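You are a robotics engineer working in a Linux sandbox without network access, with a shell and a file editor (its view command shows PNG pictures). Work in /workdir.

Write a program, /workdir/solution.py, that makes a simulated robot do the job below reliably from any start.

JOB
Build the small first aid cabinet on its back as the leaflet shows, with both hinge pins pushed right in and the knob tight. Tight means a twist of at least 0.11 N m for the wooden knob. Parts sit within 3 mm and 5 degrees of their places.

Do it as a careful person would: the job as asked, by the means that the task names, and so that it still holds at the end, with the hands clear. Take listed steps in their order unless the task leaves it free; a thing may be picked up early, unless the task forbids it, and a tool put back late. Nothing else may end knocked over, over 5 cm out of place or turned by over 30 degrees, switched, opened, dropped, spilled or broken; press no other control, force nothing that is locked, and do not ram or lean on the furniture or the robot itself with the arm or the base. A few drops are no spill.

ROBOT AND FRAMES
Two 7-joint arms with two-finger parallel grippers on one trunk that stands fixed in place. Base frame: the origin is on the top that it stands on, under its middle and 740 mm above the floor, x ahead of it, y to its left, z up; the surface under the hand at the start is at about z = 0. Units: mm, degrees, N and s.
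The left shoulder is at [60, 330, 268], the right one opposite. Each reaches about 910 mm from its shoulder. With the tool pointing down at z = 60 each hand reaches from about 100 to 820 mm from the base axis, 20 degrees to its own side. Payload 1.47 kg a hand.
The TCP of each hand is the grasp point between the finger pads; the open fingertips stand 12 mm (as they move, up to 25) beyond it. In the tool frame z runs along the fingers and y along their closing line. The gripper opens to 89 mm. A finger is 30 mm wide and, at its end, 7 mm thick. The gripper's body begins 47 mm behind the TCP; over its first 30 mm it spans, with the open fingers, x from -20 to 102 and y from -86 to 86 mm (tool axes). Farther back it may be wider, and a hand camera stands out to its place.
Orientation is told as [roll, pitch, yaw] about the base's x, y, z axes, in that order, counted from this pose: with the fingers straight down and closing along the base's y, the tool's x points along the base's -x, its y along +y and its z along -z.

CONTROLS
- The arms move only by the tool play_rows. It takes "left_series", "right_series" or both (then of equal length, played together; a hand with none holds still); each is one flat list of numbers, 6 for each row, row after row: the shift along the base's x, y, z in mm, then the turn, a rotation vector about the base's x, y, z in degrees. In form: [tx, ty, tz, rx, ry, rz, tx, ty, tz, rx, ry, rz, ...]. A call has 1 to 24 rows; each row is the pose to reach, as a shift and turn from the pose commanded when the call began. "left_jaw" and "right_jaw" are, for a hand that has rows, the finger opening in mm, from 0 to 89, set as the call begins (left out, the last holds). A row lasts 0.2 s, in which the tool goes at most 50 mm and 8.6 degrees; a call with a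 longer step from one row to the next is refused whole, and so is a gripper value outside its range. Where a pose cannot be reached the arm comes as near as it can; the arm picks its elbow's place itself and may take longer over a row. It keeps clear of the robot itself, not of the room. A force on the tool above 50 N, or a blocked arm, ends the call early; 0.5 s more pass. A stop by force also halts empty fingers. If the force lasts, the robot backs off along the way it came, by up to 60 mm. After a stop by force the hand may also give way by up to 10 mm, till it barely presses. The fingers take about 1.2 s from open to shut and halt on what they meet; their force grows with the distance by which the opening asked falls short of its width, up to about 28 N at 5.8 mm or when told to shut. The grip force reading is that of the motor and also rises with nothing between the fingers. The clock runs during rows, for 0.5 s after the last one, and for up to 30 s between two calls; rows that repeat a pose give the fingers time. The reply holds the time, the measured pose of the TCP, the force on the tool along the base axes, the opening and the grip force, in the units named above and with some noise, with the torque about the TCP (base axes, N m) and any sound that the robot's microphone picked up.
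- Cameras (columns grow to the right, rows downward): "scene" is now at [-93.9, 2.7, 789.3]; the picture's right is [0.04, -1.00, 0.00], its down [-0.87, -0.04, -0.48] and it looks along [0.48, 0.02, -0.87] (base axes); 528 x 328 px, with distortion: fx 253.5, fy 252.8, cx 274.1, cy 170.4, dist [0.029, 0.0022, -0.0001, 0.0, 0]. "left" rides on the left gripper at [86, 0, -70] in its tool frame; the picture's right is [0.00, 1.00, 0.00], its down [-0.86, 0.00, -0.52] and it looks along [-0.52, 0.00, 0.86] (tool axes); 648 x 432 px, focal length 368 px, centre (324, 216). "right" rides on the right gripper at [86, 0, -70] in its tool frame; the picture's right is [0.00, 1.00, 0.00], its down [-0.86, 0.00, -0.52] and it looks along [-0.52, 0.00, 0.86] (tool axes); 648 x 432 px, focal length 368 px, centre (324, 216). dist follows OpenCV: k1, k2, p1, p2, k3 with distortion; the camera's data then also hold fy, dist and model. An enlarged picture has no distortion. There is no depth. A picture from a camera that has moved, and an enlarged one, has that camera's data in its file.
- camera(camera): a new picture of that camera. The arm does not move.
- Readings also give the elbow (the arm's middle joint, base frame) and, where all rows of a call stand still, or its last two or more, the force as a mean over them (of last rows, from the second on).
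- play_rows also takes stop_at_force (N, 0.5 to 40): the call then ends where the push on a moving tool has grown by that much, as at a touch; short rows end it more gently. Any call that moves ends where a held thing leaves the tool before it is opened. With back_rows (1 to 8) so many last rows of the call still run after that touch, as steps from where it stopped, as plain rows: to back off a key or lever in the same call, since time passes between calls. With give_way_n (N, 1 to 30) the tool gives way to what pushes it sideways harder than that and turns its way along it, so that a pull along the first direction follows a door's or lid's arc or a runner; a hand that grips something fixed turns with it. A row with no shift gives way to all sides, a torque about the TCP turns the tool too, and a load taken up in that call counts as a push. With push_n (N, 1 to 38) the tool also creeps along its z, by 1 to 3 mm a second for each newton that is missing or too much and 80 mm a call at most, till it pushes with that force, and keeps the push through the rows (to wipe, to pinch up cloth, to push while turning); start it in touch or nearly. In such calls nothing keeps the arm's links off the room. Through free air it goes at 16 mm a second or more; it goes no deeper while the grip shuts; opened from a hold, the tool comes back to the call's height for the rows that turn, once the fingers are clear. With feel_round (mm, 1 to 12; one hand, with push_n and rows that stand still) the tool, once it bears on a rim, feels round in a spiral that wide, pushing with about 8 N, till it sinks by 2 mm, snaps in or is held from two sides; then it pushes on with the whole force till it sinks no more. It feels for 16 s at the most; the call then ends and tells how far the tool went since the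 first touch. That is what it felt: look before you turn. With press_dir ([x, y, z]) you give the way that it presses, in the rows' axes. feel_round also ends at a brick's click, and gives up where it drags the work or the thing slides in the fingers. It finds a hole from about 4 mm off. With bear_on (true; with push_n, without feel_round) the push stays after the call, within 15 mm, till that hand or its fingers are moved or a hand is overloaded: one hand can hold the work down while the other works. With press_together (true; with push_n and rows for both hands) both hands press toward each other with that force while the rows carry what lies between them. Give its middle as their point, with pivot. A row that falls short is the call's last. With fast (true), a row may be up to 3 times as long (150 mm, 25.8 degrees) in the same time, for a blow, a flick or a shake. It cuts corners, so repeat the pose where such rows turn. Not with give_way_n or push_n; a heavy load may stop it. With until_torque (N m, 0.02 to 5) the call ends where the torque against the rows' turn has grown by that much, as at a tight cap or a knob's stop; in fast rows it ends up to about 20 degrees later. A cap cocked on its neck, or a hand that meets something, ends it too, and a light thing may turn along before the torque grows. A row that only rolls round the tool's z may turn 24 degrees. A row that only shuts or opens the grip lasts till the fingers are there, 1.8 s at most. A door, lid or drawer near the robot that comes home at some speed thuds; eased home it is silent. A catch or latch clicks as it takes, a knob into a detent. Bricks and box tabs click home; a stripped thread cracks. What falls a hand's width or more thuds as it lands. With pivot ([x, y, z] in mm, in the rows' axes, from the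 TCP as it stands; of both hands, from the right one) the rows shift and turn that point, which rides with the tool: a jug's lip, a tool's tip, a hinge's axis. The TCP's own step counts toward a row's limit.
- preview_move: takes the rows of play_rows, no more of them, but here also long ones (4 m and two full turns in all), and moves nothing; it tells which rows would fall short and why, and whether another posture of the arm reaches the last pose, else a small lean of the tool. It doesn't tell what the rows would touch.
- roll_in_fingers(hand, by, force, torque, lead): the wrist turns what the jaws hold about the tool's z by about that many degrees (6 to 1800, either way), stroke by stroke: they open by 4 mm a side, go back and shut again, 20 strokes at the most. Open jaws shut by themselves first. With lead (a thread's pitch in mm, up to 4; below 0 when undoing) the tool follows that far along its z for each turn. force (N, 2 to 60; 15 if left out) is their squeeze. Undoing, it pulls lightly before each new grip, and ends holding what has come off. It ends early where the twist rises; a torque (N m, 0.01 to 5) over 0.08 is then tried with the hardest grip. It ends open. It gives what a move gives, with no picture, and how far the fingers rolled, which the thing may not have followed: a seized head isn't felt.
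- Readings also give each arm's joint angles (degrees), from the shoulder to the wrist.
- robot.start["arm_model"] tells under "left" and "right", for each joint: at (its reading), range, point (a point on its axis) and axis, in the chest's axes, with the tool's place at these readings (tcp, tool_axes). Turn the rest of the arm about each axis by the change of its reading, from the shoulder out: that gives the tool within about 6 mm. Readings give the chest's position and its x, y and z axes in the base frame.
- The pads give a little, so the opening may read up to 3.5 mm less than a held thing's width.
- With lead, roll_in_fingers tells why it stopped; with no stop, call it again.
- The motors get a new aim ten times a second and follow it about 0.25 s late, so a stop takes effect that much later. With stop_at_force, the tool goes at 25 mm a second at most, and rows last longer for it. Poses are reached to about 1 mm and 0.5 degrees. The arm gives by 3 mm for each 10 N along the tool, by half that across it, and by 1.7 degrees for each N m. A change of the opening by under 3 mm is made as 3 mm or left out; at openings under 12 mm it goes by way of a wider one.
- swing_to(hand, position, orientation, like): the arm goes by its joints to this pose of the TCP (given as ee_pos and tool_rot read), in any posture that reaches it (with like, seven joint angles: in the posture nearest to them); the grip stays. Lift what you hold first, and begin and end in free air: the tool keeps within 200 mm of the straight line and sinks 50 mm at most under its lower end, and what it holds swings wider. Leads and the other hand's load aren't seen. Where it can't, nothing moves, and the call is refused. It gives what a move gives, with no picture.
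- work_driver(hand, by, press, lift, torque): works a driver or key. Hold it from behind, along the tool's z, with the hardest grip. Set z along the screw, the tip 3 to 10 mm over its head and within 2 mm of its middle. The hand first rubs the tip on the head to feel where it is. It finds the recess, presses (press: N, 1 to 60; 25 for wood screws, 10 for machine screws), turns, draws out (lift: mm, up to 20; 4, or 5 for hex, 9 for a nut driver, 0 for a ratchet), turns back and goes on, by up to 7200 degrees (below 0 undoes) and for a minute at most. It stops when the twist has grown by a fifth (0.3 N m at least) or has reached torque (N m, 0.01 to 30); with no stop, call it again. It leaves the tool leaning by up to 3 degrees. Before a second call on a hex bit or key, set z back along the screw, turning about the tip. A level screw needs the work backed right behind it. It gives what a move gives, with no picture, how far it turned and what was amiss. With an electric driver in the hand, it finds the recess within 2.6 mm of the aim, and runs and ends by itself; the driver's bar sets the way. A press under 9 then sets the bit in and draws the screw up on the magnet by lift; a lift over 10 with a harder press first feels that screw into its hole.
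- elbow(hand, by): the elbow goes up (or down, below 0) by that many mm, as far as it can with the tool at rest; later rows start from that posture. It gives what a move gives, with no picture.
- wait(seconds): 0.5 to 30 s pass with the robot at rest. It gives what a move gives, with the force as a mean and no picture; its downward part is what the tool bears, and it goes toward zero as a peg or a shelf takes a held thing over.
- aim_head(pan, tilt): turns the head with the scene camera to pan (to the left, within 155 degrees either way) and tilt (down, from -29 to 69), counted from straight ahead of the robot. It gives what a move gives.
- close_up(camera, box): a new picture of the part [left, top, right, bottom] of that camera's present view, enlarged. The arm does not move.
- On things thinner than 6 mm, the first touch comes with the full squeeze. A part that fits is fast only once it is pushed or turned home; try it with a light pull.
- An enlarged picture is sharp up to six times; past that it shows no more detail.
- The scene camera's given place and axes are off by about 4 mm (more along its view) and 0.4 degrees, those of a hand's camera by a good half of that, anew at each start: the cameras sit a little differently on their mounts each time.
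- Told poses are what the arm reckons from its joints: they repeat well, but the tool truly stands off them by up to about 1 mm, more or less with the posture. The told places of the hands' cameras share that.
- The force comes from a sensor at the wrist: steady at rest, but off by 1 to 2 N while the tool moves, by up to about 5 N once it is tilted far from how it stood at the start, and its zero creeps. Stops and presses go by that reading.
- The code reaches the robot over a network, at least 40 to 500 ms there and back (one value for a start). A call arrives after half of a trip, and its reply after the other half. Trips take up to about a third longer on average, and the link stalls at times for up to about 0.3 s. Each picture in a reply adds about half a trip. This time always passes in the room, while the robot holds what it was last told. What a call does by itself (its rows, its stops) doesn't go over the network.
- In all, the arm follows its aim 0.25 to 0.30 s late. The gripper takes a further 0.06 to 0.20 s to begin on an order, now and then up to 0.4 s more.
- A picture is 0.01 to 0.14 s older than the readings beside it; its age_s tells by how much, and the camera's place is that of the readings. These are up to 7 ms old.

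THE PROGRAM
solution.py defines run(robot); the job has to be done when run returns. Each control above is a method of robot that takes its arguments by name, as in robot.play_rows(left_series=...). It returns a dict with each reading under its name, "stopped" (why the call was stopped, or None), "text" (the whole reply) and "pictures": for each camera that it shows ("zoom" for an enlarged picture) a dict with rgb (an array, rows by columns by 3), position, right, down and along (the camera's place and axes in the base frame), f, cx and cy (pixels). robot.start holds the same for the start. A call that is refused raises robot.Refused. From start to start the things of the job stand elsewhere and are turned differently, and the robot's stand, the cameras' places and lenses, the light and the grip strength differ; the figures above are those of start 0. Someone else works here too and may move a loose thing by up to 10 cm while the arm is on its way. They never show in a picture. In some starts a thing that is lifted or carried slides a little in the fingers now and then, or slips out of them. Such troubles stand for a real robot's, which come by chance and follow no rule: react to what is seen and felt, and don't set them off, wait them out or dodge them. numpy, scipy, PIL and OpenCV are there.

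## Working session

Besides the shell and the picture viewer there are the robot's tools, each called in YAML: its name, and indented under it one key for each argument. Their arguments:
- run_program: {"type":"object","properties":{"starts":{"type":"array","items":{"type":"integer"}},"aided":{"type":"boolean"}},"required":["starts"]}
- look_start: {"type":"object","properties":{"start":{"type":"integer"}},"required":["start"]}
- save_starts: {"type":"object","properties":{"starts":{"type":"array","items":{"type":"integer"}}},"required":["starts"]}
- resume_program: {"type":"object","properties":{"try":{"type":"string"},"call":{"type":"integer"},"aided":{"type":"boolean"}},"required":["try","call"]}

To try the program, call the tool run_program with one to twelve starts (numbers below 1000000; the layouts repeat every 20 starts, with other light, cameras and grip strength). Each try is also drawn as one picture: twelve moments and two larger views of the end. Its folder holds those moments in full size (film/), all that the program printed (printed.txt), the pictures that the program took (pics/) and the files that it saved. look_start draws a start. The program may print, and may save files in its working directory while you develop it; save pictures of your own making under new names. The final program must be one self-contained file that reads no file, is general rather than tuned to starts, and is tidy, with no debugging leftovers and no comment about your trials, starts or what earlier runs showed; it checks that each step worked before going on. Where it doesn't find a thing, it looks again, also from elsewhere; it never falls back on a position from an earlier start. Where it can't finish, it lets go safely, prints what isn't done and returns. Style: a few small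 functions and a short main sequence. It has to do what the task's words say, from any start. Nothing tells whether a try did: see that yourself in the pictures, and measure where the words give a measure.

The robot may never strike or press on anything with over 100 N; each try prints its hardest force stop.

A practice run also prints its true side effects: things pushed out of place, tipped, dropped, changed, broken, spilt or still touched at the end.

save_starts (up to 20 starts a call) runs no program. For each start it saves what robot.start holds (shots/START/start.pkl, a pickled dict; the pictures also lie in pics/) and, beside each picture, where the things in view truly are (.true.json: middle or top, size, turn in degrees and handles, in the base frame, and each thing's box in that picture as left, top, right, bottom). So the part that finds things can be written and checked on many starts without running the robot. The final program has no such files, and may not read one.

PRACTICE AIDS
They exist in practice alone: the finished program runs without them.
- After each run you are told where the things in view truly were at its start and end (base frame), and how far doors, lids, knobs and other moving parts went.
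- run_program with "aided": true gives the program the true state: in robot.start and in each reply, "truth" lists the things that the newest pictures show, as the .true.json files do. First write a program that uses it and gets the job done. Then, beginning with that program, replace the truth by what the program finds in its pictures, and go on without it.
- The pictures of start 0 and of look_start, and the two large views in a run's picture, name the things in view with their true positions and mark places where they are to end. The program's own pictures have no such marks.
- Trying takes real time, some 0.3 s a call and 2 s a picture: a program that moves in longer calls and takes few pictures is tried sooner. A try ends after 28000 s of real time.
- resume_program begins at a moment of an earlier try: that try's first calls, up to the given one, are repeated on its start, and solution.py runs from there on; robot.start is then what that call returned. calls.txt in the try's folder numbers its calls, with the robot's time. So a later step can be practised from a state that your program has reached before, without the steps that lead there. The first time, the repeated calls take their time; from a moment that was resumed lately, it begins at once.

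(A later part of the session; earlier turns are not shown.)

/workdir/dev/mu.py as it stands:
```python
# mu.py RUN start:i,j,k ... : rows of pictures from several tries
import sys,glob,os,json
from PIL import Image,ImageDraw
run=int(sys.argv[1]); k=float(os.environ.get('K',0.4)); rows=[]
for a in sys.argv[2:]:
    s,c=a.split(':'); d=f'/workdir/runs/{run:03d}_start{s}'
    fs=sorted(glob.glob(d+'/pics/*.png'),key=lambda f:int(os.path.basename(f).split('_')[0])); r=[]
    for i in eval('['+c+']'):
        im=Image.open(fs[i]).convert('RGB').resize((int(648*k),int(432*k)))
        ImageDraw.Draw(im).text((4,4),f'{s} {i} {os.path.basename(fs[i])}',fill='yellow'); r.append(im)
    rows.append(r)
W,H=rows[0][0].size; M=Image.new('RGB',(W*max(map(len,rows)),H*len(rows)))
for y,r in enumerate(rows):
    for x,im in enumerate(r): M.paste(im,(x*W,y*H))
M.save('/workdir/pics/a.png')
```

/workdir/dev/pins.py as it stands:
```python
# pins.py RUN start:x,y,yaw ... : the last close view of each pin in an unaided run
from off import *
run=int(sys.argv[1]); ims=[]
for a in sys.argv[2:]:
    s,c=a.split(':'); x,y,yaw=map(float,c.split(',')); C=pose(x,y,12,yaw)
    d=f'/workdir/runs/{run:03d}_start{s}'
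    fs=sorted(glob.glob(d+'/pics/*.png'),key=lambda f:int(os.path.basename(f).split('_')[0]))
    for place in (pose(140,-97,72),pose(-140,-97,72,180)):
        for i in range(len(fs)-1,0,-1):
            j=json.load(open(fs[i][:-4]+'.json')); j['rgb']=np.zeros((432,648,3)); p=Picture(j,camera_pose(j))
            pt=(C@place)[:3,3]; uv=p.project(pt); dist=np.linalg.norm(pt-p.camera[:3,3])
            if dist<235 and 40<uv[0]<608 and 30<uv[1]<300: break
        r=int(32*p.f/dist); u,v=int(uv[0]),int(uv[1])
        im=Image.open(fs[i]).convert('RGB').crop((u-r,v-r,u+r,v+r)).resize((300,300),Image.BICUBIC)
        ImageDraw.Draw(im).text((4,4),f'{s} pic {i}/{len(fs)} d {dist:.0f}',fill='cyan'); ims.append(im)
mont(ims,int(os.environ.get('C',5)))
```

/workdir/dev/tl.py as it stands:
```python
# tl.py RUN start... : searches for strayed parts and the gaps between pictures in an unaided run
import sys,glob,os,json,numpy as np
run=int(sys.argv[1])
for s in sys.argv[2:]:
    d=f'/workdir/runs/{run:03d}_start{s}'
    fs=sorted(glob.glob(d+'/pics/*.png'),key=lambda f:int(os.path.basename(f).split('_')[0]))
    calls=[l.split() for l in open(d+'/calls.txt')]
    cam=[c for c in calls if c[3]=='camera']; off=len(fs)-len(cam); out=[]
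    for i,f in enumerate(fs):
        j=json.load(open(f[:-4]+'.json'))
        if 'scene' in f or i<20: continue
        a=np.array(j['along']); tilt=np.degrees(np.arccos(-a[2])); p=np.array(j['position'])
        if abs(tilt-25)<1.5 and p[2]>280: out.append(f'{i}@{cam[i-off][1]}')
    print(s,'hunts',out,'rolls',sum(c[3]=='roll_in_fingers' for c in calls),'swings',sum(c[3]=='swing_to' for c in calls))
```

run_program:
  starts: [370,371,372,374,375,376,378,381,382,383,384,385]

```text
start 370: the program ran to its end; ended at 1862 s after 915 calls; force stops 0; side effects: none; picture: runs/101_start370/film.png
truly, at the start (base frame, mm): cabinet back panel middle [385.0, 20.0, 6.0], turned -90.0 degrees; hinge side middle [365.0, 252.0, 47.0], turned 180.0 degrees; plain side middle [365.0, 201.0, 41.0], turned 180.0 degrees; end board middle [366.0, 421.0, 46.0], turned -90.0 degrees; grooved shelf middle [365.0, 333.0, 42.0], turned -90.0 degrees; end board middle [365.0, 377.0, 46.0], turned -90.0 degrees; grooved shelf middle [365.0, 289.0, 42.0], turned -90.0 degrees; divider middle [355.0, -451.0, 30.0], turned -28.0 degrees; guard rail middle [191.0, 158.0, 6.0], turned -6.0 degrees; guard rail middle [156.0, -40.0, 6.0], turned 22.0 degrees; guard rail middle [224.0, -36.0, 6.0], turned -4.0 degrees; glazed cabinet door middle [360.0, -238.0, 30.0], turned 180.0 degrees; hinge pin middle [231.0, -386.0, 13.0], turned -118.0 degrees; hinge pin middle [271.0, -407.0, 13.0], turned -118.0 degrees; wooden knob middle [577.0, -288.0, 15.0], turned -128.0 degrees; board stand middle [365.0, 311.0, 15.0], turned -90.0 degrees
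truly, at the end (base frame, mm): cabinet back panel middle [385.0, 20.0, 6.0], turned -90.0 degrees; hinge side middle [295.0, 21.0, 46.0], turned -90.0 degrees; plain side middle [468.0, 21.0, 40.0], turned 90.0 degrees; end board middle [385.0, -105.0, 45.0], turned -90.0 degrees; grooved shelf middle [385.0, -21.0, 41.0], turned 90.0 degrees; end board middle [385.0, 146.0, 45.0], turned -90.0 degrees; grooved shelf middle [385.0, 63.0, 41.0], turned -90.0 degrees; divider middle [385.0, 21.0, 37.0], turned 90.0 degrees; guard rail middle [385.0, 37.0, 72.0], turned 90.0 degrees; guard rail middle [386.0, 121.0, 72.0], turned -90.0 degrees; guard rail middle [386.0, -47.0, 72.0], turned -90.0 degrees; glazed cabinet door middle [378.0, 21.0, 90.0], turned -91.0 degrees; wooden knob middle [456.0, 20.0, 105.0], turned -30.0 degrees; red knob middle [305.0, 565.0, 16.0], turned -90.0 degrees; pin block middle [306.0, -425.0, 8.0], turned -118.0 degrees; short glazing bead middle [415.0, 560.0, 9.0], turned -90.0 degrees

start 371: the program ran to its end; ended at 1978 s after 967 calls; force stops 0; side effects: none; picture: runs/101_start371/film.png
truly, at the start (base frame, mm): cabinet back panel middle [386.0, -49.0, 6.0], turned -95.0 degrees; hinge side middle [337.0, 201.0, 47.0], turned -167.0 degrees; plain side middle [348.0, 152.0, 41.0], turned -167.0 degrees; end board middle [300.0, 367.0, 46.0], turned -77.0 degrees; grooved shelf middle [319.0, 281.0, 42.0], turned -77.0 degrees; end board middle [310.0, 324.0, 46.0], turned -77.0 degrees; grooved shelf middle [329.0, 238.0, 42.0], turned -77.0 degrees; divider middle [241.0, -483.0, 30.0], turned 12.0 degrees; guard rail middle [191.0, 9.0, 6.0], turned 19.0 degrees; guard rail middle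 [162.0, -207.0, 6.0], turned -18.0 degrees; guard rail middle [250.0, -52.0, 6.0], turned 1.0 degrees; glazed cabinet door middle [366.0, -327.0, 30.0], turned 178.0 degrees; wooden knob middle [365.0, -497.0, 15.0], turned -84.0 degrees; door rest middle [366.0, -334.0, 9.0], turned -2.0 degrees; leaflet middle [629.0, -80.0, 133.0], turned -90.0 degrees; board stand middle [324.0, 259.0, 15.0], turned -77.0 degrees
truly, at the end (base frame, mm): cabinet back panel middle [386.0, -49.0, 6.0], turned -95.0 degrees; hinge side middle [296.0, -41.0, 46.0], turned -95.0 degrees; plain side middle [469.0, -56.0, 40.0], turned 85.0 degrees; end board middle [376.0, -174.0, 45.0], turned -95.0 degrees; grooved shelf middle [382.0, -91.0, 41.0], turned 85.0 degrees; end board middle [396.0, 77.0, 45.0], turned -95.0 degrees; grooved shelf middle [389.0, -7.0, 41.0], turned -95.0 degrees; divider middle [385.0, -49.0, 37.0], turned 85.0 degrees; guard rail middle [388.0, -33.0, 72.0], turned 85.0 degrees; guard rail middle [395.0, 51.0, 72.0], turned -95.0 degrees; guard rail middle [381.0, -116.0, 72.0], turned -95.0 degrees; glazed cabinet door middle [378.0, -49.0, 90.0], turned -94.0 degrees; wooden knob middle [456.0, -55.0, 105.0], turned -32.0 degrees; red knob middle [305.0, 465.0, 16.0], turned -90.0 degrees; long glazing bead middle [380.0, 550.0, 9.0], turned 0.0 degrees; first aid sign middle [230.0, 540.0, 6.0], turned 180.0 degrees

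start 372: the program ran to its end; ended at 1544 s after 845 calls; force stops 0; side effects: none; picture: runs/101_start372/film.png
truly, at the start (base frame, mm): cabinet back panel middle [387.0, 22.0, 6.0], turned -86.0 degrees; hinge side middle [336.0, 304.0, 47.0], turned 170.0 degrees; plain side middle [327.0, 254.0, 41.0], turned 170.0 degrees; end board middle [366.0, 471.0, 46.0], turned -100.0 degrees; grooved shelf middle [350.0, 384.0, 42.0], turned -100.0 degrees; end board middle [358.0, 427.0, 46.0], turned -100.0 degrees; grooved shelf middle [343.0, 341.0, 42.0], turned -100.0 degrees; divider middle [344.0, -404.0, 30.0], turned 14.0 degrees; guard rail middle [165.0, 119.0, 6.0], turned -30.0 degrees; guard rail middle [197.0, -58.0, 6.0], turned 0.0 degrees; guard rail middle [239.0, 48.0, 6.0], turned -4.0 degrees; glazed cabinet door middle [360.0, -238.0, 30.0], turned 180.0 degrees; hinge pin middle [209.0, -438.0, 13.0], turned -76.0 degrees; hinge pin middle [252.0, -427.0, 13.0], turned -76.0 degrees; wooden knob middle [443.0, -435.0, 15.0], turned -120.0 degrees; leaflet middle [615.0, 77.0, 133.0], turned -90.0 degrees
truly, at the end (base frame, mm): cabinet back panel middle [387.0, 24.0, 6.0], turned -87.0 degrees; hinge side middle [298.0, 18.0, 46.0], turned -87.0 degrees; plain side middle [470.0, 29.0, 40.0], turned 93.0 degrees; end board middle [395.0, -102.0, 45.0], turned -87.0 degrees; grooved shelf middle [390.0, -18.0, 41.0], turned 93.0 degrees; end board middle [380.0, 150.0, 45.0], turned -87.0 degrees; grooved shelf middle [385.0, 66.0, 41.0], turned -87.0 degrees; divider middle [387.0, 24.0, 37.0], turned 94.0 degrees; guard rail middle [382.0, 123.0, 72.0], turned 93.0 degrees; guard rail middle [387.0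, 40.0, 72.0], turned -86.0 degrees; guard rail middle [392.0, -44.0, 72.0], turned 93.0 degrees; glazed cabinet door middle [381.0, 23.0, 90.0], turned -86.0 degrees; wooden knob middle [458.0, 28.0, 105.0], turned -21.0 degrees; red knob middle [305.0, 565.0, 16.0], turned -90.0 degrees; pin block middle [291.0, -418.0, 8.0], turned -76.0 degrees; short glazing bead middle [415.0, 560.0, 9.0], turned -90.0 degrees

start 374: the program ran to its end; ended at 2191 s after 1155 calls; force stops 0; side effects: none; picture: runs/101_start374/film.png
truly, at the start (base frame, mm): cabinet back panel middle [367.0, 15.0, 6.0], turned -89.0 degrees; hinge side middle [379.0, 295.0, 47.0], turned 173.0 degrees; plain side middle [373.0, 245.0, 41.0], turned 173.0 degrees; end board middle [398.0, 463.0, 46.0], turned -97.0 degrees; grooved shelf middle [388.0, 376.0, 42.0], turned -97.0 degrees; end board middle [393.0, 419.0, 46.0], turned -97.0 degrees; grooved shelf middle [383.0, 332.0, 42.0], turned -97.0 degrees; divider middle [313.0, -399.0, 30.0], turned 4.0 degrees; guard rail middle [179.0, 126.0, 6.0], turned 13.0 degrees; guard rail middle [158.0, -70.0, 6.0], turned 16.0 degrees; guard rail middle [230.0, 29.0, 6.0], turned -4.0 degrees; glazed cabinet door middle [360.0, -238.0, 30.0], turned 180.0 degrees; hinge pin middle [218.0, -406.0, 13.0], turned -86.0 degrees; wooden knob middle [539.0, -319.0, 15.0], turned -88.0 degrees; board stand middle [385.0, 354.0, 15.0], turned -97.0 degrees; door rest middle [360.0, -245.0, 9.0], turned 0.0 degrees
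truly, at the end (base frame, mm): cabinet back panel middle [366.0, 14.0, 6.0], turned -89.0 degrees; hinge side middle [276.0, 12.0, 46.0], turned -89.0 degrees; plain side middle [449.0, 16.0, 40.0], turned 91.0 degrees; end board middle [369.0, -111.0, 45.0], turned -89.0 degrees; grooved shelf middle [367.0, -27.0, 41.0], turned 91.0 degrees; end board middle [364.0, 140.0, 45.0], turned -89.0 degrees; grooved shelf middle [365.0, 57.0, 41.0], turned -89.0 degrees; divider middle [366.0, 15.0, 37.0], turned 91.0 degrees; guard rail middle [366.0, 30.0, 72.0], turned 91.0 degrees; guard rail middle [365.0, 114.0, 72.0], turned -88.0 degrees; guard rail middle [368.0, -53.0, 72.0], turned 91.0 degrees; glazed cabinet door middle [359.0, 14.0, 90.0], turned -89.0 degrees; wooden knob middle [437.0, 15.0, 105.0], turned -65.0 degrees; red knob middle [305.0, 565.0, 16.0], turned -90.0 degrees; pin block middle [258.0, -403.0, 8.0], turned -86.0 degrees; short glazing bead middle [415.0, 560.0, 9.0], turned -90.0 degrees

start 375: the program ran to its end; ended at 1644 s after 881 calls; force stops 0; side effects: none; picture: runs/101_start375/film.png
truly, at the start (base frame, mm): cabinet back panel middle [381.0, 24.0, 6.0], turned -92.0 degrees; hinge side middle [299.0, 302.0, 47.0], turned -166.0 degrees; plain side middle [311.0, 253.0, 41.0], turned -166.0 degrees; end board middle [259.0, 467.0, 46.0], turned -76.0 degrees; grooved shelf middle [280.0, 381.0, 42.0], turned -76.0 degrees; end board middle [270.0, 424.0, 46.0], turned -76.0 degrees; grooved shelf middle [290.0, 339.0, 42.0], turned -76.0 degrees; divider middle [318.0, -431.0, 30.0], turned -7.0 degrees; guard rail middle [178.0, 103.0, 6.0], turned 17.0 degrees; guard rail middle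 [150.0, -81.0, 6.0], turned -9.0 degrees; guard rail middle [242.0, 36.0, 6.0], turned 9.0 degrees; glazed cabinet door middle [360.0, -238.0, 30.0], turned 180.0 degrees; hinge pin middle [224.0, -419.0, 13.0], turned -97.0 degrees; wooden knob middle [538.0, -359.0, 15.0], turned -100.0 degrees; leaflet middle [620.0, 159.0, 133.0], turned -90.0 degrees; door rest middle [360.0, -245.0, 9.0], turned 0.0 degrees
truly, at the end (base frame, mm): cabinet back panel middle [381.0, 25.0, 6.0], turned -92.0 degrees; hinge side middle [291.0, 29.0, 46.0], turned -92.0 degrees; plain side middle [464.0, 22.0, 40.0], turned 88.0 degrees; end board middle [376.0, -100.0, 45.0], turned -92.0 degrees; grooved shelf middle [379.0, -16.0, 41.0], turned 88.0 degrees; end board middle [386.0, 151.0, 45.0], turned -92.0 degrees; grooved shelf middle [383.0, 68.0, 41.0], turned -92.0 degrees; divider middle [381.0, 26.0, 37.0], turned 88.0 degrees; guard rail middle [382.0, 42.0, 72.0], turned 88.0 degrees; guard rail middle [385.0, 125.0, 72.0], turned -92.0 degrees; guard rail middle [379.0, -42.0, 72.0], turned 88.0 degrees; glazed cabinet door middle [374.0, 26.0, 90.0], turned -93.0 degrees; hinge pin middle [279.0, -99.0, 84.0], turned -92.0 degrees; hinge pin middle [290.0, 157.0, 84.0], turned 89.0 degrees; wooden knob middle [452.0, 22.0, 105.0], turned 175.0 degrees; red knob middle [305.0, 565.0, 16.0], turned -90.0 degrees

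start 376: the program ran to its end; ended at 1887 s after 899 calls; force stops 0; side effects: none; picture: runs/101_start376/film.png
truly, at the start (base frame, mm): cabinet back panel middle [392.0, 34.0, 6.0], turned -96.0 degrees; hinge side middle [334.0, 290.0, 47.0], turned -174.0 degrees; plain side middle [339.0, 240.0, 41.0], turned -174.0 degrees; end board middle [317.0, 459.0, 46.0], turned -84.0 degrees; grooved shelf middle [326.0, 371.0, 42.0], turned -84.0 degrees; end board middle [321.0, 415.0, 46.0], turned -84.0 degrees; grooved shelf middle [330.0, 327.0, 42.0], turned -84.0 degrees; divider middle [323.0, -438.0, 30.0], turned 0.0 degrees; guard rail middle [132.0, 8.0, 6.0], turned -15.0 degrees; guard rail middle [193.0, -103.0, 6.0], turned 5.0 degrees; guard rail middle [240.0, 73.0, 6.0], turned 4.0 degrees; glazed cabinet door middle [374.0, -250.0, 30.0], turned 180.0 degrees; hinge pin middle [228.0, -438.0, 13.0], turned -90.0 degrees; wooden knob middle [432.0, -385.0, 15.0], turned -77.0 degrees; leaflet middle [629.0, 20.0, 133.0], turned -90.0 degrees; door rest middle [374.0, -257.0, 9.0], turned 0.0 degrees
truly, at the end (base frame, mm): cabinet back panel middle [392.0, 35.0, 6.0], turned -96.0 degrees; hinge side middle [302.0, 44.0, 46.0], turned -96.0 degrees; plain side middle [475.0, 27.0, 40.0], turned 84.0 degrees; end board middle [379.0, -90.0, 45.0], turned -96.0 degrees; grooved shelf middle [388.0, -6.0, 41.0], turned 84.0 degrees; end board middle [405.0, 161.0, 45.0], turned -96.0 degrees; grooved shelf middle [396.0, 77.0, 41.0], turned -96.0 degrees; divider middle [392.0, 35.0, 37.0], turned 84.0 degrees; guard rail middle [403.0, 135.0, 72.0], turned 84.0 degrees; guard rail middle [394.0, 51.0,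 72.0], turned -96.0 degrees; guard rail middle [386.0, -33.0, 72.0], turned 84.0 degrees; glazed cabinet door middle [385.0, 36.0, 90.0], turned -96.0 degrees; wooden knob middle [462.0, 29.0, 105.0], turned -165.0 degrees; red knob middle [305.0, 565.0, 16.0], turned -90.0 degrees; pin block middle [268.0, -438.0, 8.0], turned -90.0 degrees; short glazing bead middle [415.0, 560.0, 9.0], turned -90.0 degrees

start 378: the program ran to its end; ended at 1704 s after 979 calls; force stops 0; side effects: none; picture: runs/101_start378/film.png
truly, at the start (base frame, mm): cabinet back panel middle [379.0, 19.0, 6.0], turned -94.0 degrees; hinge side middle [380.0, 281.0, 47.0], turned 163.0 degrees; plain side middle [364.0, 233.0, 41.0], turned 163.0 degrees; end board middle [430.0, 442.0, 46.0], turned -107.0 degrees; grooved shelf middle [404.0, 359.0, 42.0], turned -107.0 degrees; end board middle [417.0, 400.0, 46.0], turned -107.0 degrees; grooved shelf middle [391.0, 317.0, 42.0], turned -107.0 degrees; divider middle [321.0, -445.0, 30.0], turned -21.0 degrees; guard rail middle [162.0, 142.0, 6.0], turned 19.0 degrees; guard rail middle [170.0, -32.0, 6.0], turned 21.0 degrees; guard rail middle [245.0, 36.0, 6.0], turned 0.0 degrees; glazed cabinet door middle [360.0, -238.0, 30.0], turned 180.0 degrees; hinge pin middle [190.0, -396.0, 13.0], turned -111.0 degrees; hinge pin middle [232.0, -412.0, 13.0], turned -111.0 degrees; wooden knob middle [503.0, -407.0, 15.0], turned -52.0 degrees; board stand middle [397.0, 338.0, 15.0], turned -107.0 degrees
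truly, at the end (base frame, mm): cabinet back panel middle [379.0, 21.0, 6.0], turned -94.0 degrees; hinge side middle [290.0, 27.0, 46.0], turned -94.0 degrees; plain side middle [463.0, 15.0, 40.0], turned 86.0 degrees; end board middle [371.0, -105.0, 45.0], turned -94.0 degrees; grooved shelf middle [377.0, -21.0, 41.0], turned 86.0 degrees; end board middle [389.0, 147.0, 45.0], turned -94.0 degrees; grooved shelf middle [383.0, 63.0, 41.0], turned -94.0 degrees; divider middle [380.0, 21.0, 37.0], turned 86.0 degrees; guard rail middle [387.0, 120.0, 72.0], turned 86.0 degrees; guard rail middle [381.0, 37.0, 72.0], turned -94.0 degrees; guard rail middle [375.0, -47.0, 72.0], turned 86.0 degrees; glazed cabinet door middle [372.0, 21.0, 90.0], turned -94.0 degrees; hinge pin middle [292.0, 155.0, 84.0], turned 84.0 degrees; hinge pin middle [273.0, -100.0, 84.0], turned -94.0 degrees; wooden knob middle [450.0, 15.0, 105.0], turned -139.0 degrees; red knob middle [305.0, 565.0, 16.0], turned -90.0 degrees

start 381: the program ran to its end; ended at 1755 s after 874 calls; force stops 0; side effects: none; picture: runs/101_start381/film.png
truly, at the start (base frame, mm): cabinet back panel middle [404.0, -43.0, 6.0], turned -89.0 degrees; hinge side middle [305.0, 206.0, 47.0], turned 166.0 degrees; plain side middle [293.0, 157.0, 41.0], turned 166.0 degrees; end board middle [346.0, 370.0, 46.0], turned -104.0 degrees; grooved shelf middle [325.0, 285.0, 42.0], turned -104.0 degrees; end board middle [336.0, 327.0, 46.0], turned -104.0 degrees; grooved shelf middle [314.0, 242.0, 42.0], turned -104.0 degrees; divider middle [329.0, -496.0, 30.0], turned 13.0 degrees; guard rail middle [149.0, 13.0, 6.0], turned -9.0 degrees; guard rail middle [154.0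, -185.0, 6.0], turned -1.0 degrees; guard rail middle [263.0, -50.0, 6.0], turned 12.0 degrees; glazed cabinet door middle [367.0, -316.0, 30.0], turned -178.0 degrees; hinge pin middle [236.0, -517.0, 13.0], turned -77.0 degrees; wooden knob middle [495.0, -521.0, 15.0], turned -89.0 degrees; door rest middle [367.0, -323.0, 9.0], turned 2.0 degrees; leaflet middle [629.0, -80.0, 133.0], turned -90.0 degrees
truly, at the end (base frame, mm): cabinet back panel middle [403.0, -43.0, 6.0], turned -89.0 degrees; hinge side middle [314.0, -44.0, 46.0], turned -89.0 degrees; plain side middle [487.0, -41.0, 40.0], turned 91.0 degrees; end board middle [406.0, -169.0, 45.0], turned -89.0 degrees; grooved shelf middle [404.0, -85.0, 41.0], turned 91.0 degrees; end board middle [402.0, 83.0, 45.0], turned -89.0 degrees; grooved shelf middle [403.0, -1.0, 41.0], turned -89.0 degrees; divider middle [403.0, -43.0, 37.0], turned 91.0 degrees; guard rail middle [403.0, 57.0, 72.0], turned 91.0 degrees; guard rail middle [404.0, -27.0, 72.0], turned -89.0 degrees; guard rail middle [405.0, -110.0, 72.0], turned -89.0 degrees; glazed cabinet door middle [397.0, -42.0, 90.0], turned -89.0 degrees; hinge pin middle [309.0, -172.0, 84.0], turned -90.0 degrees; hinge pin middle [305.0, 84.0, 84.0], turned 91.0 degrees; wooden knob middle [475.0, -42.0, 105.0], turned 14.0 degrees; red knob middle [305.0, 465.0, 16.0], turned -90.0 degrees

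start 382: the program ran to its end; ended at 1646 s after 888 calls; force stops 0; side effects: none; picture: runs/101_start382/film.png
truly, at the start (base frame, mm): cabinet back panel middle [400.0, 5.0, 6.0], turned -96.0 degrees; hinge side middle [321.0, 252.0, 47.0], turned -176.0 degrees; plain side middle [324.0, 201.0, 41.0], turned -176.0 degrees; end board middle [310.0, 421.0, 46.0], turned -86.0 degrees; grooved shelf middle [316.0, 333.0, 42.0], turned -86.0 degrees; end board middle [313.0, 377.0, 46.0], turned -86.0 degrees; grooved shelf middle [318.0, 289.0, 42.0], turned -86.0 degrees; divider middle [286.0, -448.0, 30.0], turned 21.0 degrees; guard rail middle [160.0, 69.0, 6.0], turned 13.0 degrees; guard rail middle [177.0, -116.0, 6.0], turned -21.0 degrees; guard rail middle [233.0, 75.0, 6.0], turned -3.0 degrees; glazed cabinet door middle [371.0, -275.0, 30.0], turned 179.0 degrees; wooden knob middle [385.0, -442.0, 15.0], turned -107.0 degrees; board stand middle [317.0, 311.0, 15.0], turned -86.0 degrees; door rest middle [371.0, -282.0, 9.0], turned -1.0 degrees; leaflet middle [632.0, -15.0, 133.0], turned -90.0 degrees
truly, at the end (base frame, mm): cabinet back panel middle [400.0, 7.0, 6.0], turned -96.0 degrees; hinge side middle [310.0, 17.0, 46.0], turned -96.0 degrees; plain side middle [483.0, -2.0, 40.0], turned 84.0 degrees; end board middle [386.0, -118.0, 45.0], turned -96.0 degrees; grooved shelf middle [395.0, -35.0, 41.0], turned 84.0 degrees; end board middle [414.0, 132.0, 45.0], turned -96.0 degrees; grooved shelf middle [404.0, 49.0, 41.0], turned -96.0 degrees; divider middle [400.0, 7.0, 37.0], turned 84.0 degrees; guard rail middle [411.0, 107.0, 72.0], turned 84.0 degrees; guard rail middle [402.0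, 24.0, 72.0], turned -96.0 degrees; guard rail middle [393.0, -60.0, 72.0], turned 84.0 degrees; glazed cabinet door middle [392.0, 8.0, 90.0], turned -96.0 degrees; hinge pin middle [289.0, -110.0, 84.0], turned -95.0 degrees; wooden knob middle [469.0, 0.0, 105.0], turned -15.0 degrees; red knob middle [305.0, 515.0, 16.0], turned -90.0 degrees; pin block middle [234.0, -467.0, 8.0], turned -69.0 degrees

start 383: the program ran to its end; ended at 1987 s after 959 calls; force stops 0; side effects: none; picture: runs/101_start383/film.png
truly, at the start (base frame, mm): cabinet back panel middle [373.0, 38.0, 6.0], turned -94.0 degrees; hinge side middle [284.0, 301.0, 47.0], turned 169.0 degrees; plain side middle [275.0, 251.0, 41.0], turned 169.0 degrees; end board middle [315.0, 468.0, 46.0], turned -101.0 degrees; grooved shelf middle [299.0, 381.0, 42.0], turned -101.0 degrees; end board middle [307.0, 424.0, 46.0], turned -101.0 degrees; grooved shelf middle [291.0, 338.0, 42.0], turned -101.0 degrees; divider middle [361.0, -428.0, 30.0], turned 5.0 degrees; guard rail middle [144.0, 46.0, 6.0], turned 16.0 degrees; guard rail middle [200.0, -75.0, 6.0], turned 0.0 degrees; guard rail middle [239.0, -36.0, 6.0], turned 3.0 degrees; glazed cabinet door middle [367.0, -247.0, 30.0], turned -176.0 degrees; hinge pin middle [221.0, -440.0, 13.0], turned -85.0 degrees; hinge pin middle [266.0, -436.0, 13.0], turned -85.0 degrees; wooden knob middle [505.0, -426.0, 15.0], turned -114.0 degrees; door rest middle [368.0, -254.0, 9.0], turned 4.0 degrees
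truly, at the end (base frame, mm): cabinet back panel middle [373.0, 39.0, 6.0], turned -94.0 degrees; hinge side middle [283.0, 46.0, 46.0], turned -94.0 degrees; plain side middle [456.0, 33.0, 40.0], turned 86.0 degrees; end board middle [364.0, -87.0, 45.0], turned -94.0 degrees; grooved shelf middle [369.0, -3.0, 41.0], turned 86.0 degrees; end board middle [382.0, 165.0, 45.0], turned -94.0 degrees; grooved shelf middle [376.0, 81.0, 41.0], turned -94.0 degrees; divider middle [372.0, 39.0, 37.0], turned 86.0 degrees; guard rail middle [381.0, 138.0, 72.0], turned 86.0 degrees; guard rail middle [374.0, 55.0, 72.0], turned -94.0 degrees; guard rail middle [368.0, -29.0, 72.0], turned -94.0 degrees; glazed cabinet door middle [367.0, 39.0, 90.0], turned -94.0 degrees; hinge pin middle [267.0, -82.0, 84.0], turned -96.0 degrees; wooden knob middle [444.0, 34.0, 105.0], turned 155.0 degrees; red knob middle [305.0, 565.0, 16.0], turned -90.0 degrees; pin block middle [306.0, -433.0, 8.0], turned -85.0 degrees

start 384: the program ran to its end; ended at 1868 s after 875 calls; force stops 0; side effects: none; picture: runs/101_start384/film.png
truly, at the start (base frame, mm): cabinet back panel middle [381.0, -75.0, 6.0], turned -92.0 degrees; hinge side middle [295.0, 208.0, 47.0], turned 163.0 degrees; plain side middle [280.0, 160.0, 41.0], turned 163.0 degrees; end board middle [345.0, 370.0, 46.0], turned -107.0 degrees; grooved shelf middle [319.0, 286.0, 42.0], turned -107.0 degrees; end board middle [332.0, 328.0, 46.0], turned -107.0 degrees; grooved shelf middle [306.0, 244.0, 42.0], turned -107.0 degrees; divider middle [303.0, -513.0, 30.0], turned -3.0 degrees; guard rail middle [145.0, -48.0, 6.0], turned -9.0 degrees; guard rail middle [188.0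, -230.0, 6.0], turned -2.0 degrees; guard rail middle [224.0, -59.0, 6.0], turned -1.0 degrees; glazed cabinet door middle [367.0, -344.0, 30.0], turned -179.0 degrees; wooden knob middle [593.0, -488.0, 15.0], turned -67.0 degrees; leaflet middle [629.0, -80.0, 133.0], turned -90.0 degrees; door rest middle [367.0, -350.0, 9.0], turned 1.0 degrees; board stand middle [312.0, 265.0, 15.0], turned -107.0 degrees
truly, at the end (base frame, mm): cabinet back panel middle [381.0, -74.0, 6.0], turned -92.0 degrees; hinge side middle [291.0, -71.0, 46.0], turned -92.0 degrees; plain side middle [464.0, -77.0, 40.0], turned 88.0 degrees; end board middle [377.0, -200.0, 45.0], turned -92.0 degrees; grooved shelf middle [379.0, -116.0, 41.0], turned 88.0 degrees; end board middle [385.0, 52.0, 45.0], turned -92.0 degrees; grooved shelf middle [382.0, -32.0, 41.0], turned -92.0 degrees; divider middle [380.0, -74.0, 37.0], turned 88.0 degrees; guard rail middle [385.0, 26.0, 72.0], turned -92.0 degrees; guard rail middle [382.0, -58.0, 72.0], turned -92.0 degrees; guard rail middle [379.0, -142.0, 72.0], turned -92.0 degrees; glazed cabinet door middle [374.0, -73.0, 90.0], turned -92.0 degrees; wooden knob middle [452.0, -75.0, 105.0], turned 26.0 degrees; red knob middle [305.0, 465.0, 16.0], turned -90.0 degrees; pin block middle [248.0, -511.0, 8.0], turned -93.0 degrees; long glazing bead middle [380.0, 550.0, 9.0], turned 0.0 degrees

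start 385: the program ran to its end; ended at 1740 s after 868 calls; force stops 0; side effects: none; picture: runs/101_start385/film.png
truly, at the start (base frame, mm): cabinet back panel middle [384.0, -8.0, 6.0], turned -90.0 degrees; hinge side middle [356.0, 246.0, 47.0], turned 179.0 degrees; plain side middle [355.0, 195.0, 41.0], turned 179.0 degrees; end board middle [360.0, 415.0, 46.0], turned -91.0 degrees; grooved shelf middle [358.0, 327.0, 42.0], turned -91.0 degrees; end board middle [359.0, 371.0, 46.0], turned -91.0 degrees; grooved shelf middle [357.0, 283.0, 42.0], turned -91.0 degrees; divider middle [360.0, -489.0, 30.0], turned -13.0 degrees; guard rail middle [150.0, -1.0, 6.0], turned 7.0 degrees; guard rail middle [200.0, -125.0, 6.0], turned 0.0 degrees; guard rail middle [244.0, -39.0, 6.0], turned 7.0 degrees; glazed cabinet door middle [362.0, -273.0, 30.0], turned -180.0 degrees; hinge pin middle [267.0, -468.0, 13.0], turned -103.0 degrees; wooden knob middle [503.0, -420.0, 15.0], turned -102.0 degrees; board stand middle [357.0, 305.0, 15.0], turned -91.0 degrees; short glazing bead middle [415.0, 510.0, 9.0], turned -90.0 degrees
truly, at the end (base frame, mm): cabinet back panel middle [384.0, -9.0, 6.0], turned -89.0 degrees; hinge side middle [294.0, -10.0, 46.0], turned -89.0 degrees; plain side middle [467.0, -7.0, 40.0], turned 91.0 degrees; end board middle [385.0, -135.0, 45.0], turned -89.0 degrees; grooved shelf middle [385.0, -51.0, 41.0], turned 91.0 degrees; end board middle [383.0, 117.0, 45.0], turned -89.0 degrees; grooved shelf middle [384.0, 33.0, 41.0], turned -89.0 degrees; divider middle [384.0, -9.0, 37.0], turned 91.0 degrees; guard rail middle [383.0, 91.0, 72.0], turned -89.0 degrees; guard rail middle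 [384.0, 7.0, 72.0], turned -89.0 degrees; guard rail middle [385.0, -77.0, 72.0], turned -89.0 degrees; glazed cabinet door middle [377.0, -10.0, 90.0], turned -89.0 degrees; wooden knob middle [455.0, -8.0, 105.0], turned -8.0 degrees; red knob middle [305.0, 515.0, 16.0], turned -90.0 degrees; pin block middle [306.0, -476.0, 8.0], turned -103.0 degrees; short glazing bead middle [415.0, 510.0, 9.0], turned -90.0 degrees
```

```bash
cd /workdir/dev; for d in ../runs/101_*; do echo "$d: $(cat $d/printed.txt)"; done; C=6 python3 pins.py 101 370:385,20,-90 371:386,-49,-95 372:387,24,-87 374:366,14,-89 375:381,25,-92 376:392,35,-96 378:379,21,-94 381:403,-43,-89 382:400,7,-96 383:373,39,-94 384:381,-74,-92 385:384,-9,-89; python3 tl.py 101 370 371 372 374 375 376 378 381 382 383 384 385; for d in ../runs/101_*; do echo $d $(ls $d/pics/*.png | wc -l); done
```

```text
../runs/101_start370: 
../runs/101_start371: 
../runs/101_start372: 
../runs/101_start374: 
../runs/101_start375: 
../runs/101_start376: 
../runs/101_start378: 
../runs/101_start381: 
../runs/101_start382: 
../runs/101_start383: 
../runs/101_start384: 
../runs/101_start385: 
370 hunts [] rolls 3 swings 12
371 hunts ['113@1031.5', '114@1039.4', '157@1596.1', '158@1601.8', '161@1677.4', '162@1683.0'] rolls 3 swings 14
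372 hunts [] rolls 3 swings 10
374 hunts ['118@1018.6', '119@1025.7', '159@1529.9', '160@1536.5', '163@1623.8', '164@1628.6', '165@1639.0', '168@1707.5', '169@1713.2', '170@1724.7', '173@1791.7', '174@1795.0', '175@1809.9', '178@1881.8', '179@1885.2', '180@1901.2'] rolls 3 swings 19
375 hunts ['116@906.1', '117@913.0'] rolls 3 swings 16
376 hunts [] rolls 3 swings 12
378 hunts ['113@907.6', '114@914.4'] rolls 3 swings 15
381 hunts ['113@1010.2', '114@1017.9'] rolls 3 swings 17
382 hunts [] rolls 3 swings 8
383 hunts ['25@181.4', '26@189.4', '27@203.2', '119@1179.6', '120@1187.8'] rolls 3 swings 10
384 hunts [] rolls 3 swings 14
385 hunts ['115@993.2', '116@998.6'] rolls 3 swings 12
../runs/101_start370 162
../runs/101_start371 169
../runs/101_start372 157
../runs/101_start374 188
../runs/101_start375 163
../runs/101_start376 159
../runs/101_start378 164
../runs/101_start381 158
../runs/101_start382 156
../runs/101_start383 166
../runs/101_start384 158
../runs/101_start385 161
```

View /workdir/pics/a.png

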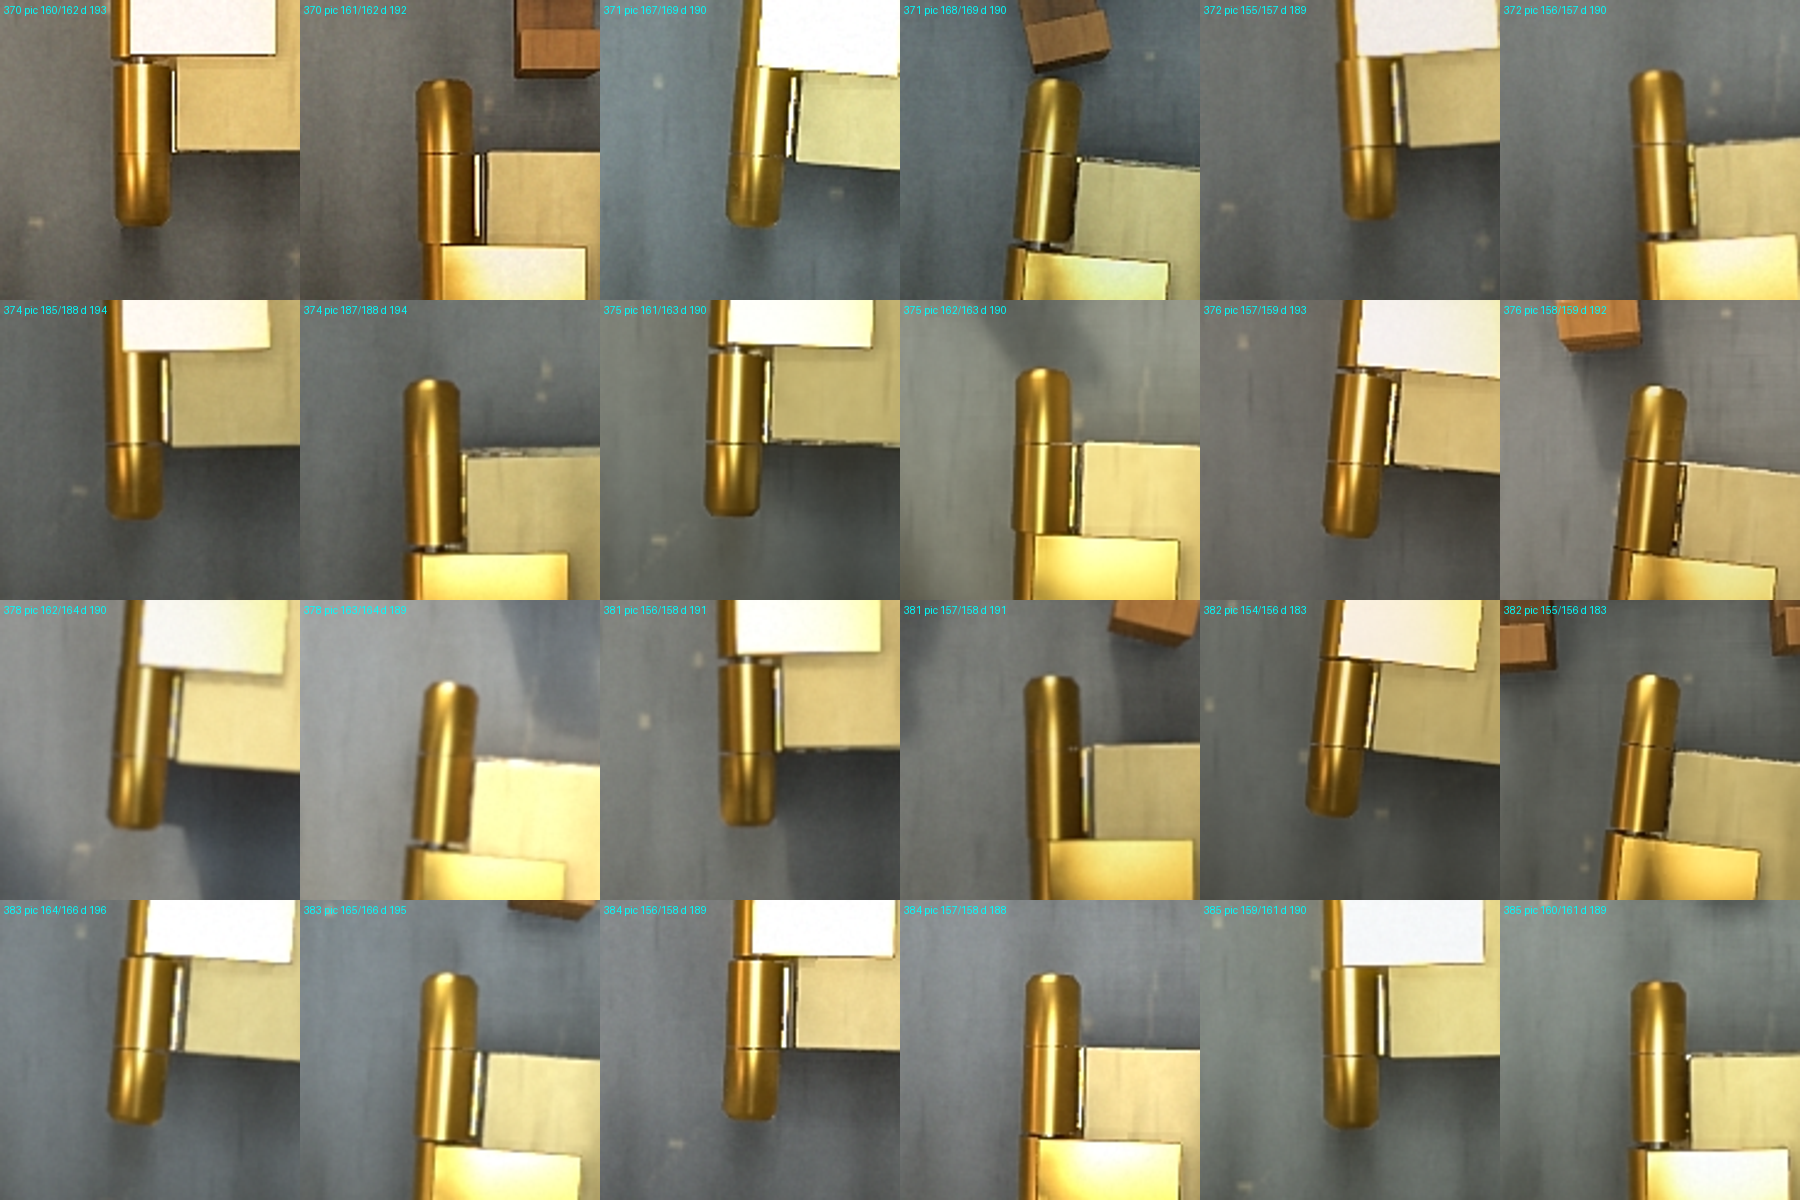

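```bash
cd /workdir/dev; K=0.3 python3 mu.py 101 "371:*range(148,158)" "371:*range(158,168)" "374:*range(151,161)" "374:*range(161,171)" "374:*range(171,181)" "374:*range(181,188)" "383:*range(20,30)"; cp ../pics/a.png ../pics/b.png;  K=0.3 python3 mu.py 101 "371:*range(108,118)" "374:*range(113,123)" "375:*range(111,121)" "378:*range(108,118)" "381:*range(108,118)" "383:*range(114,124)" "385:*range(110,120)"
```

```text
(no output)
```

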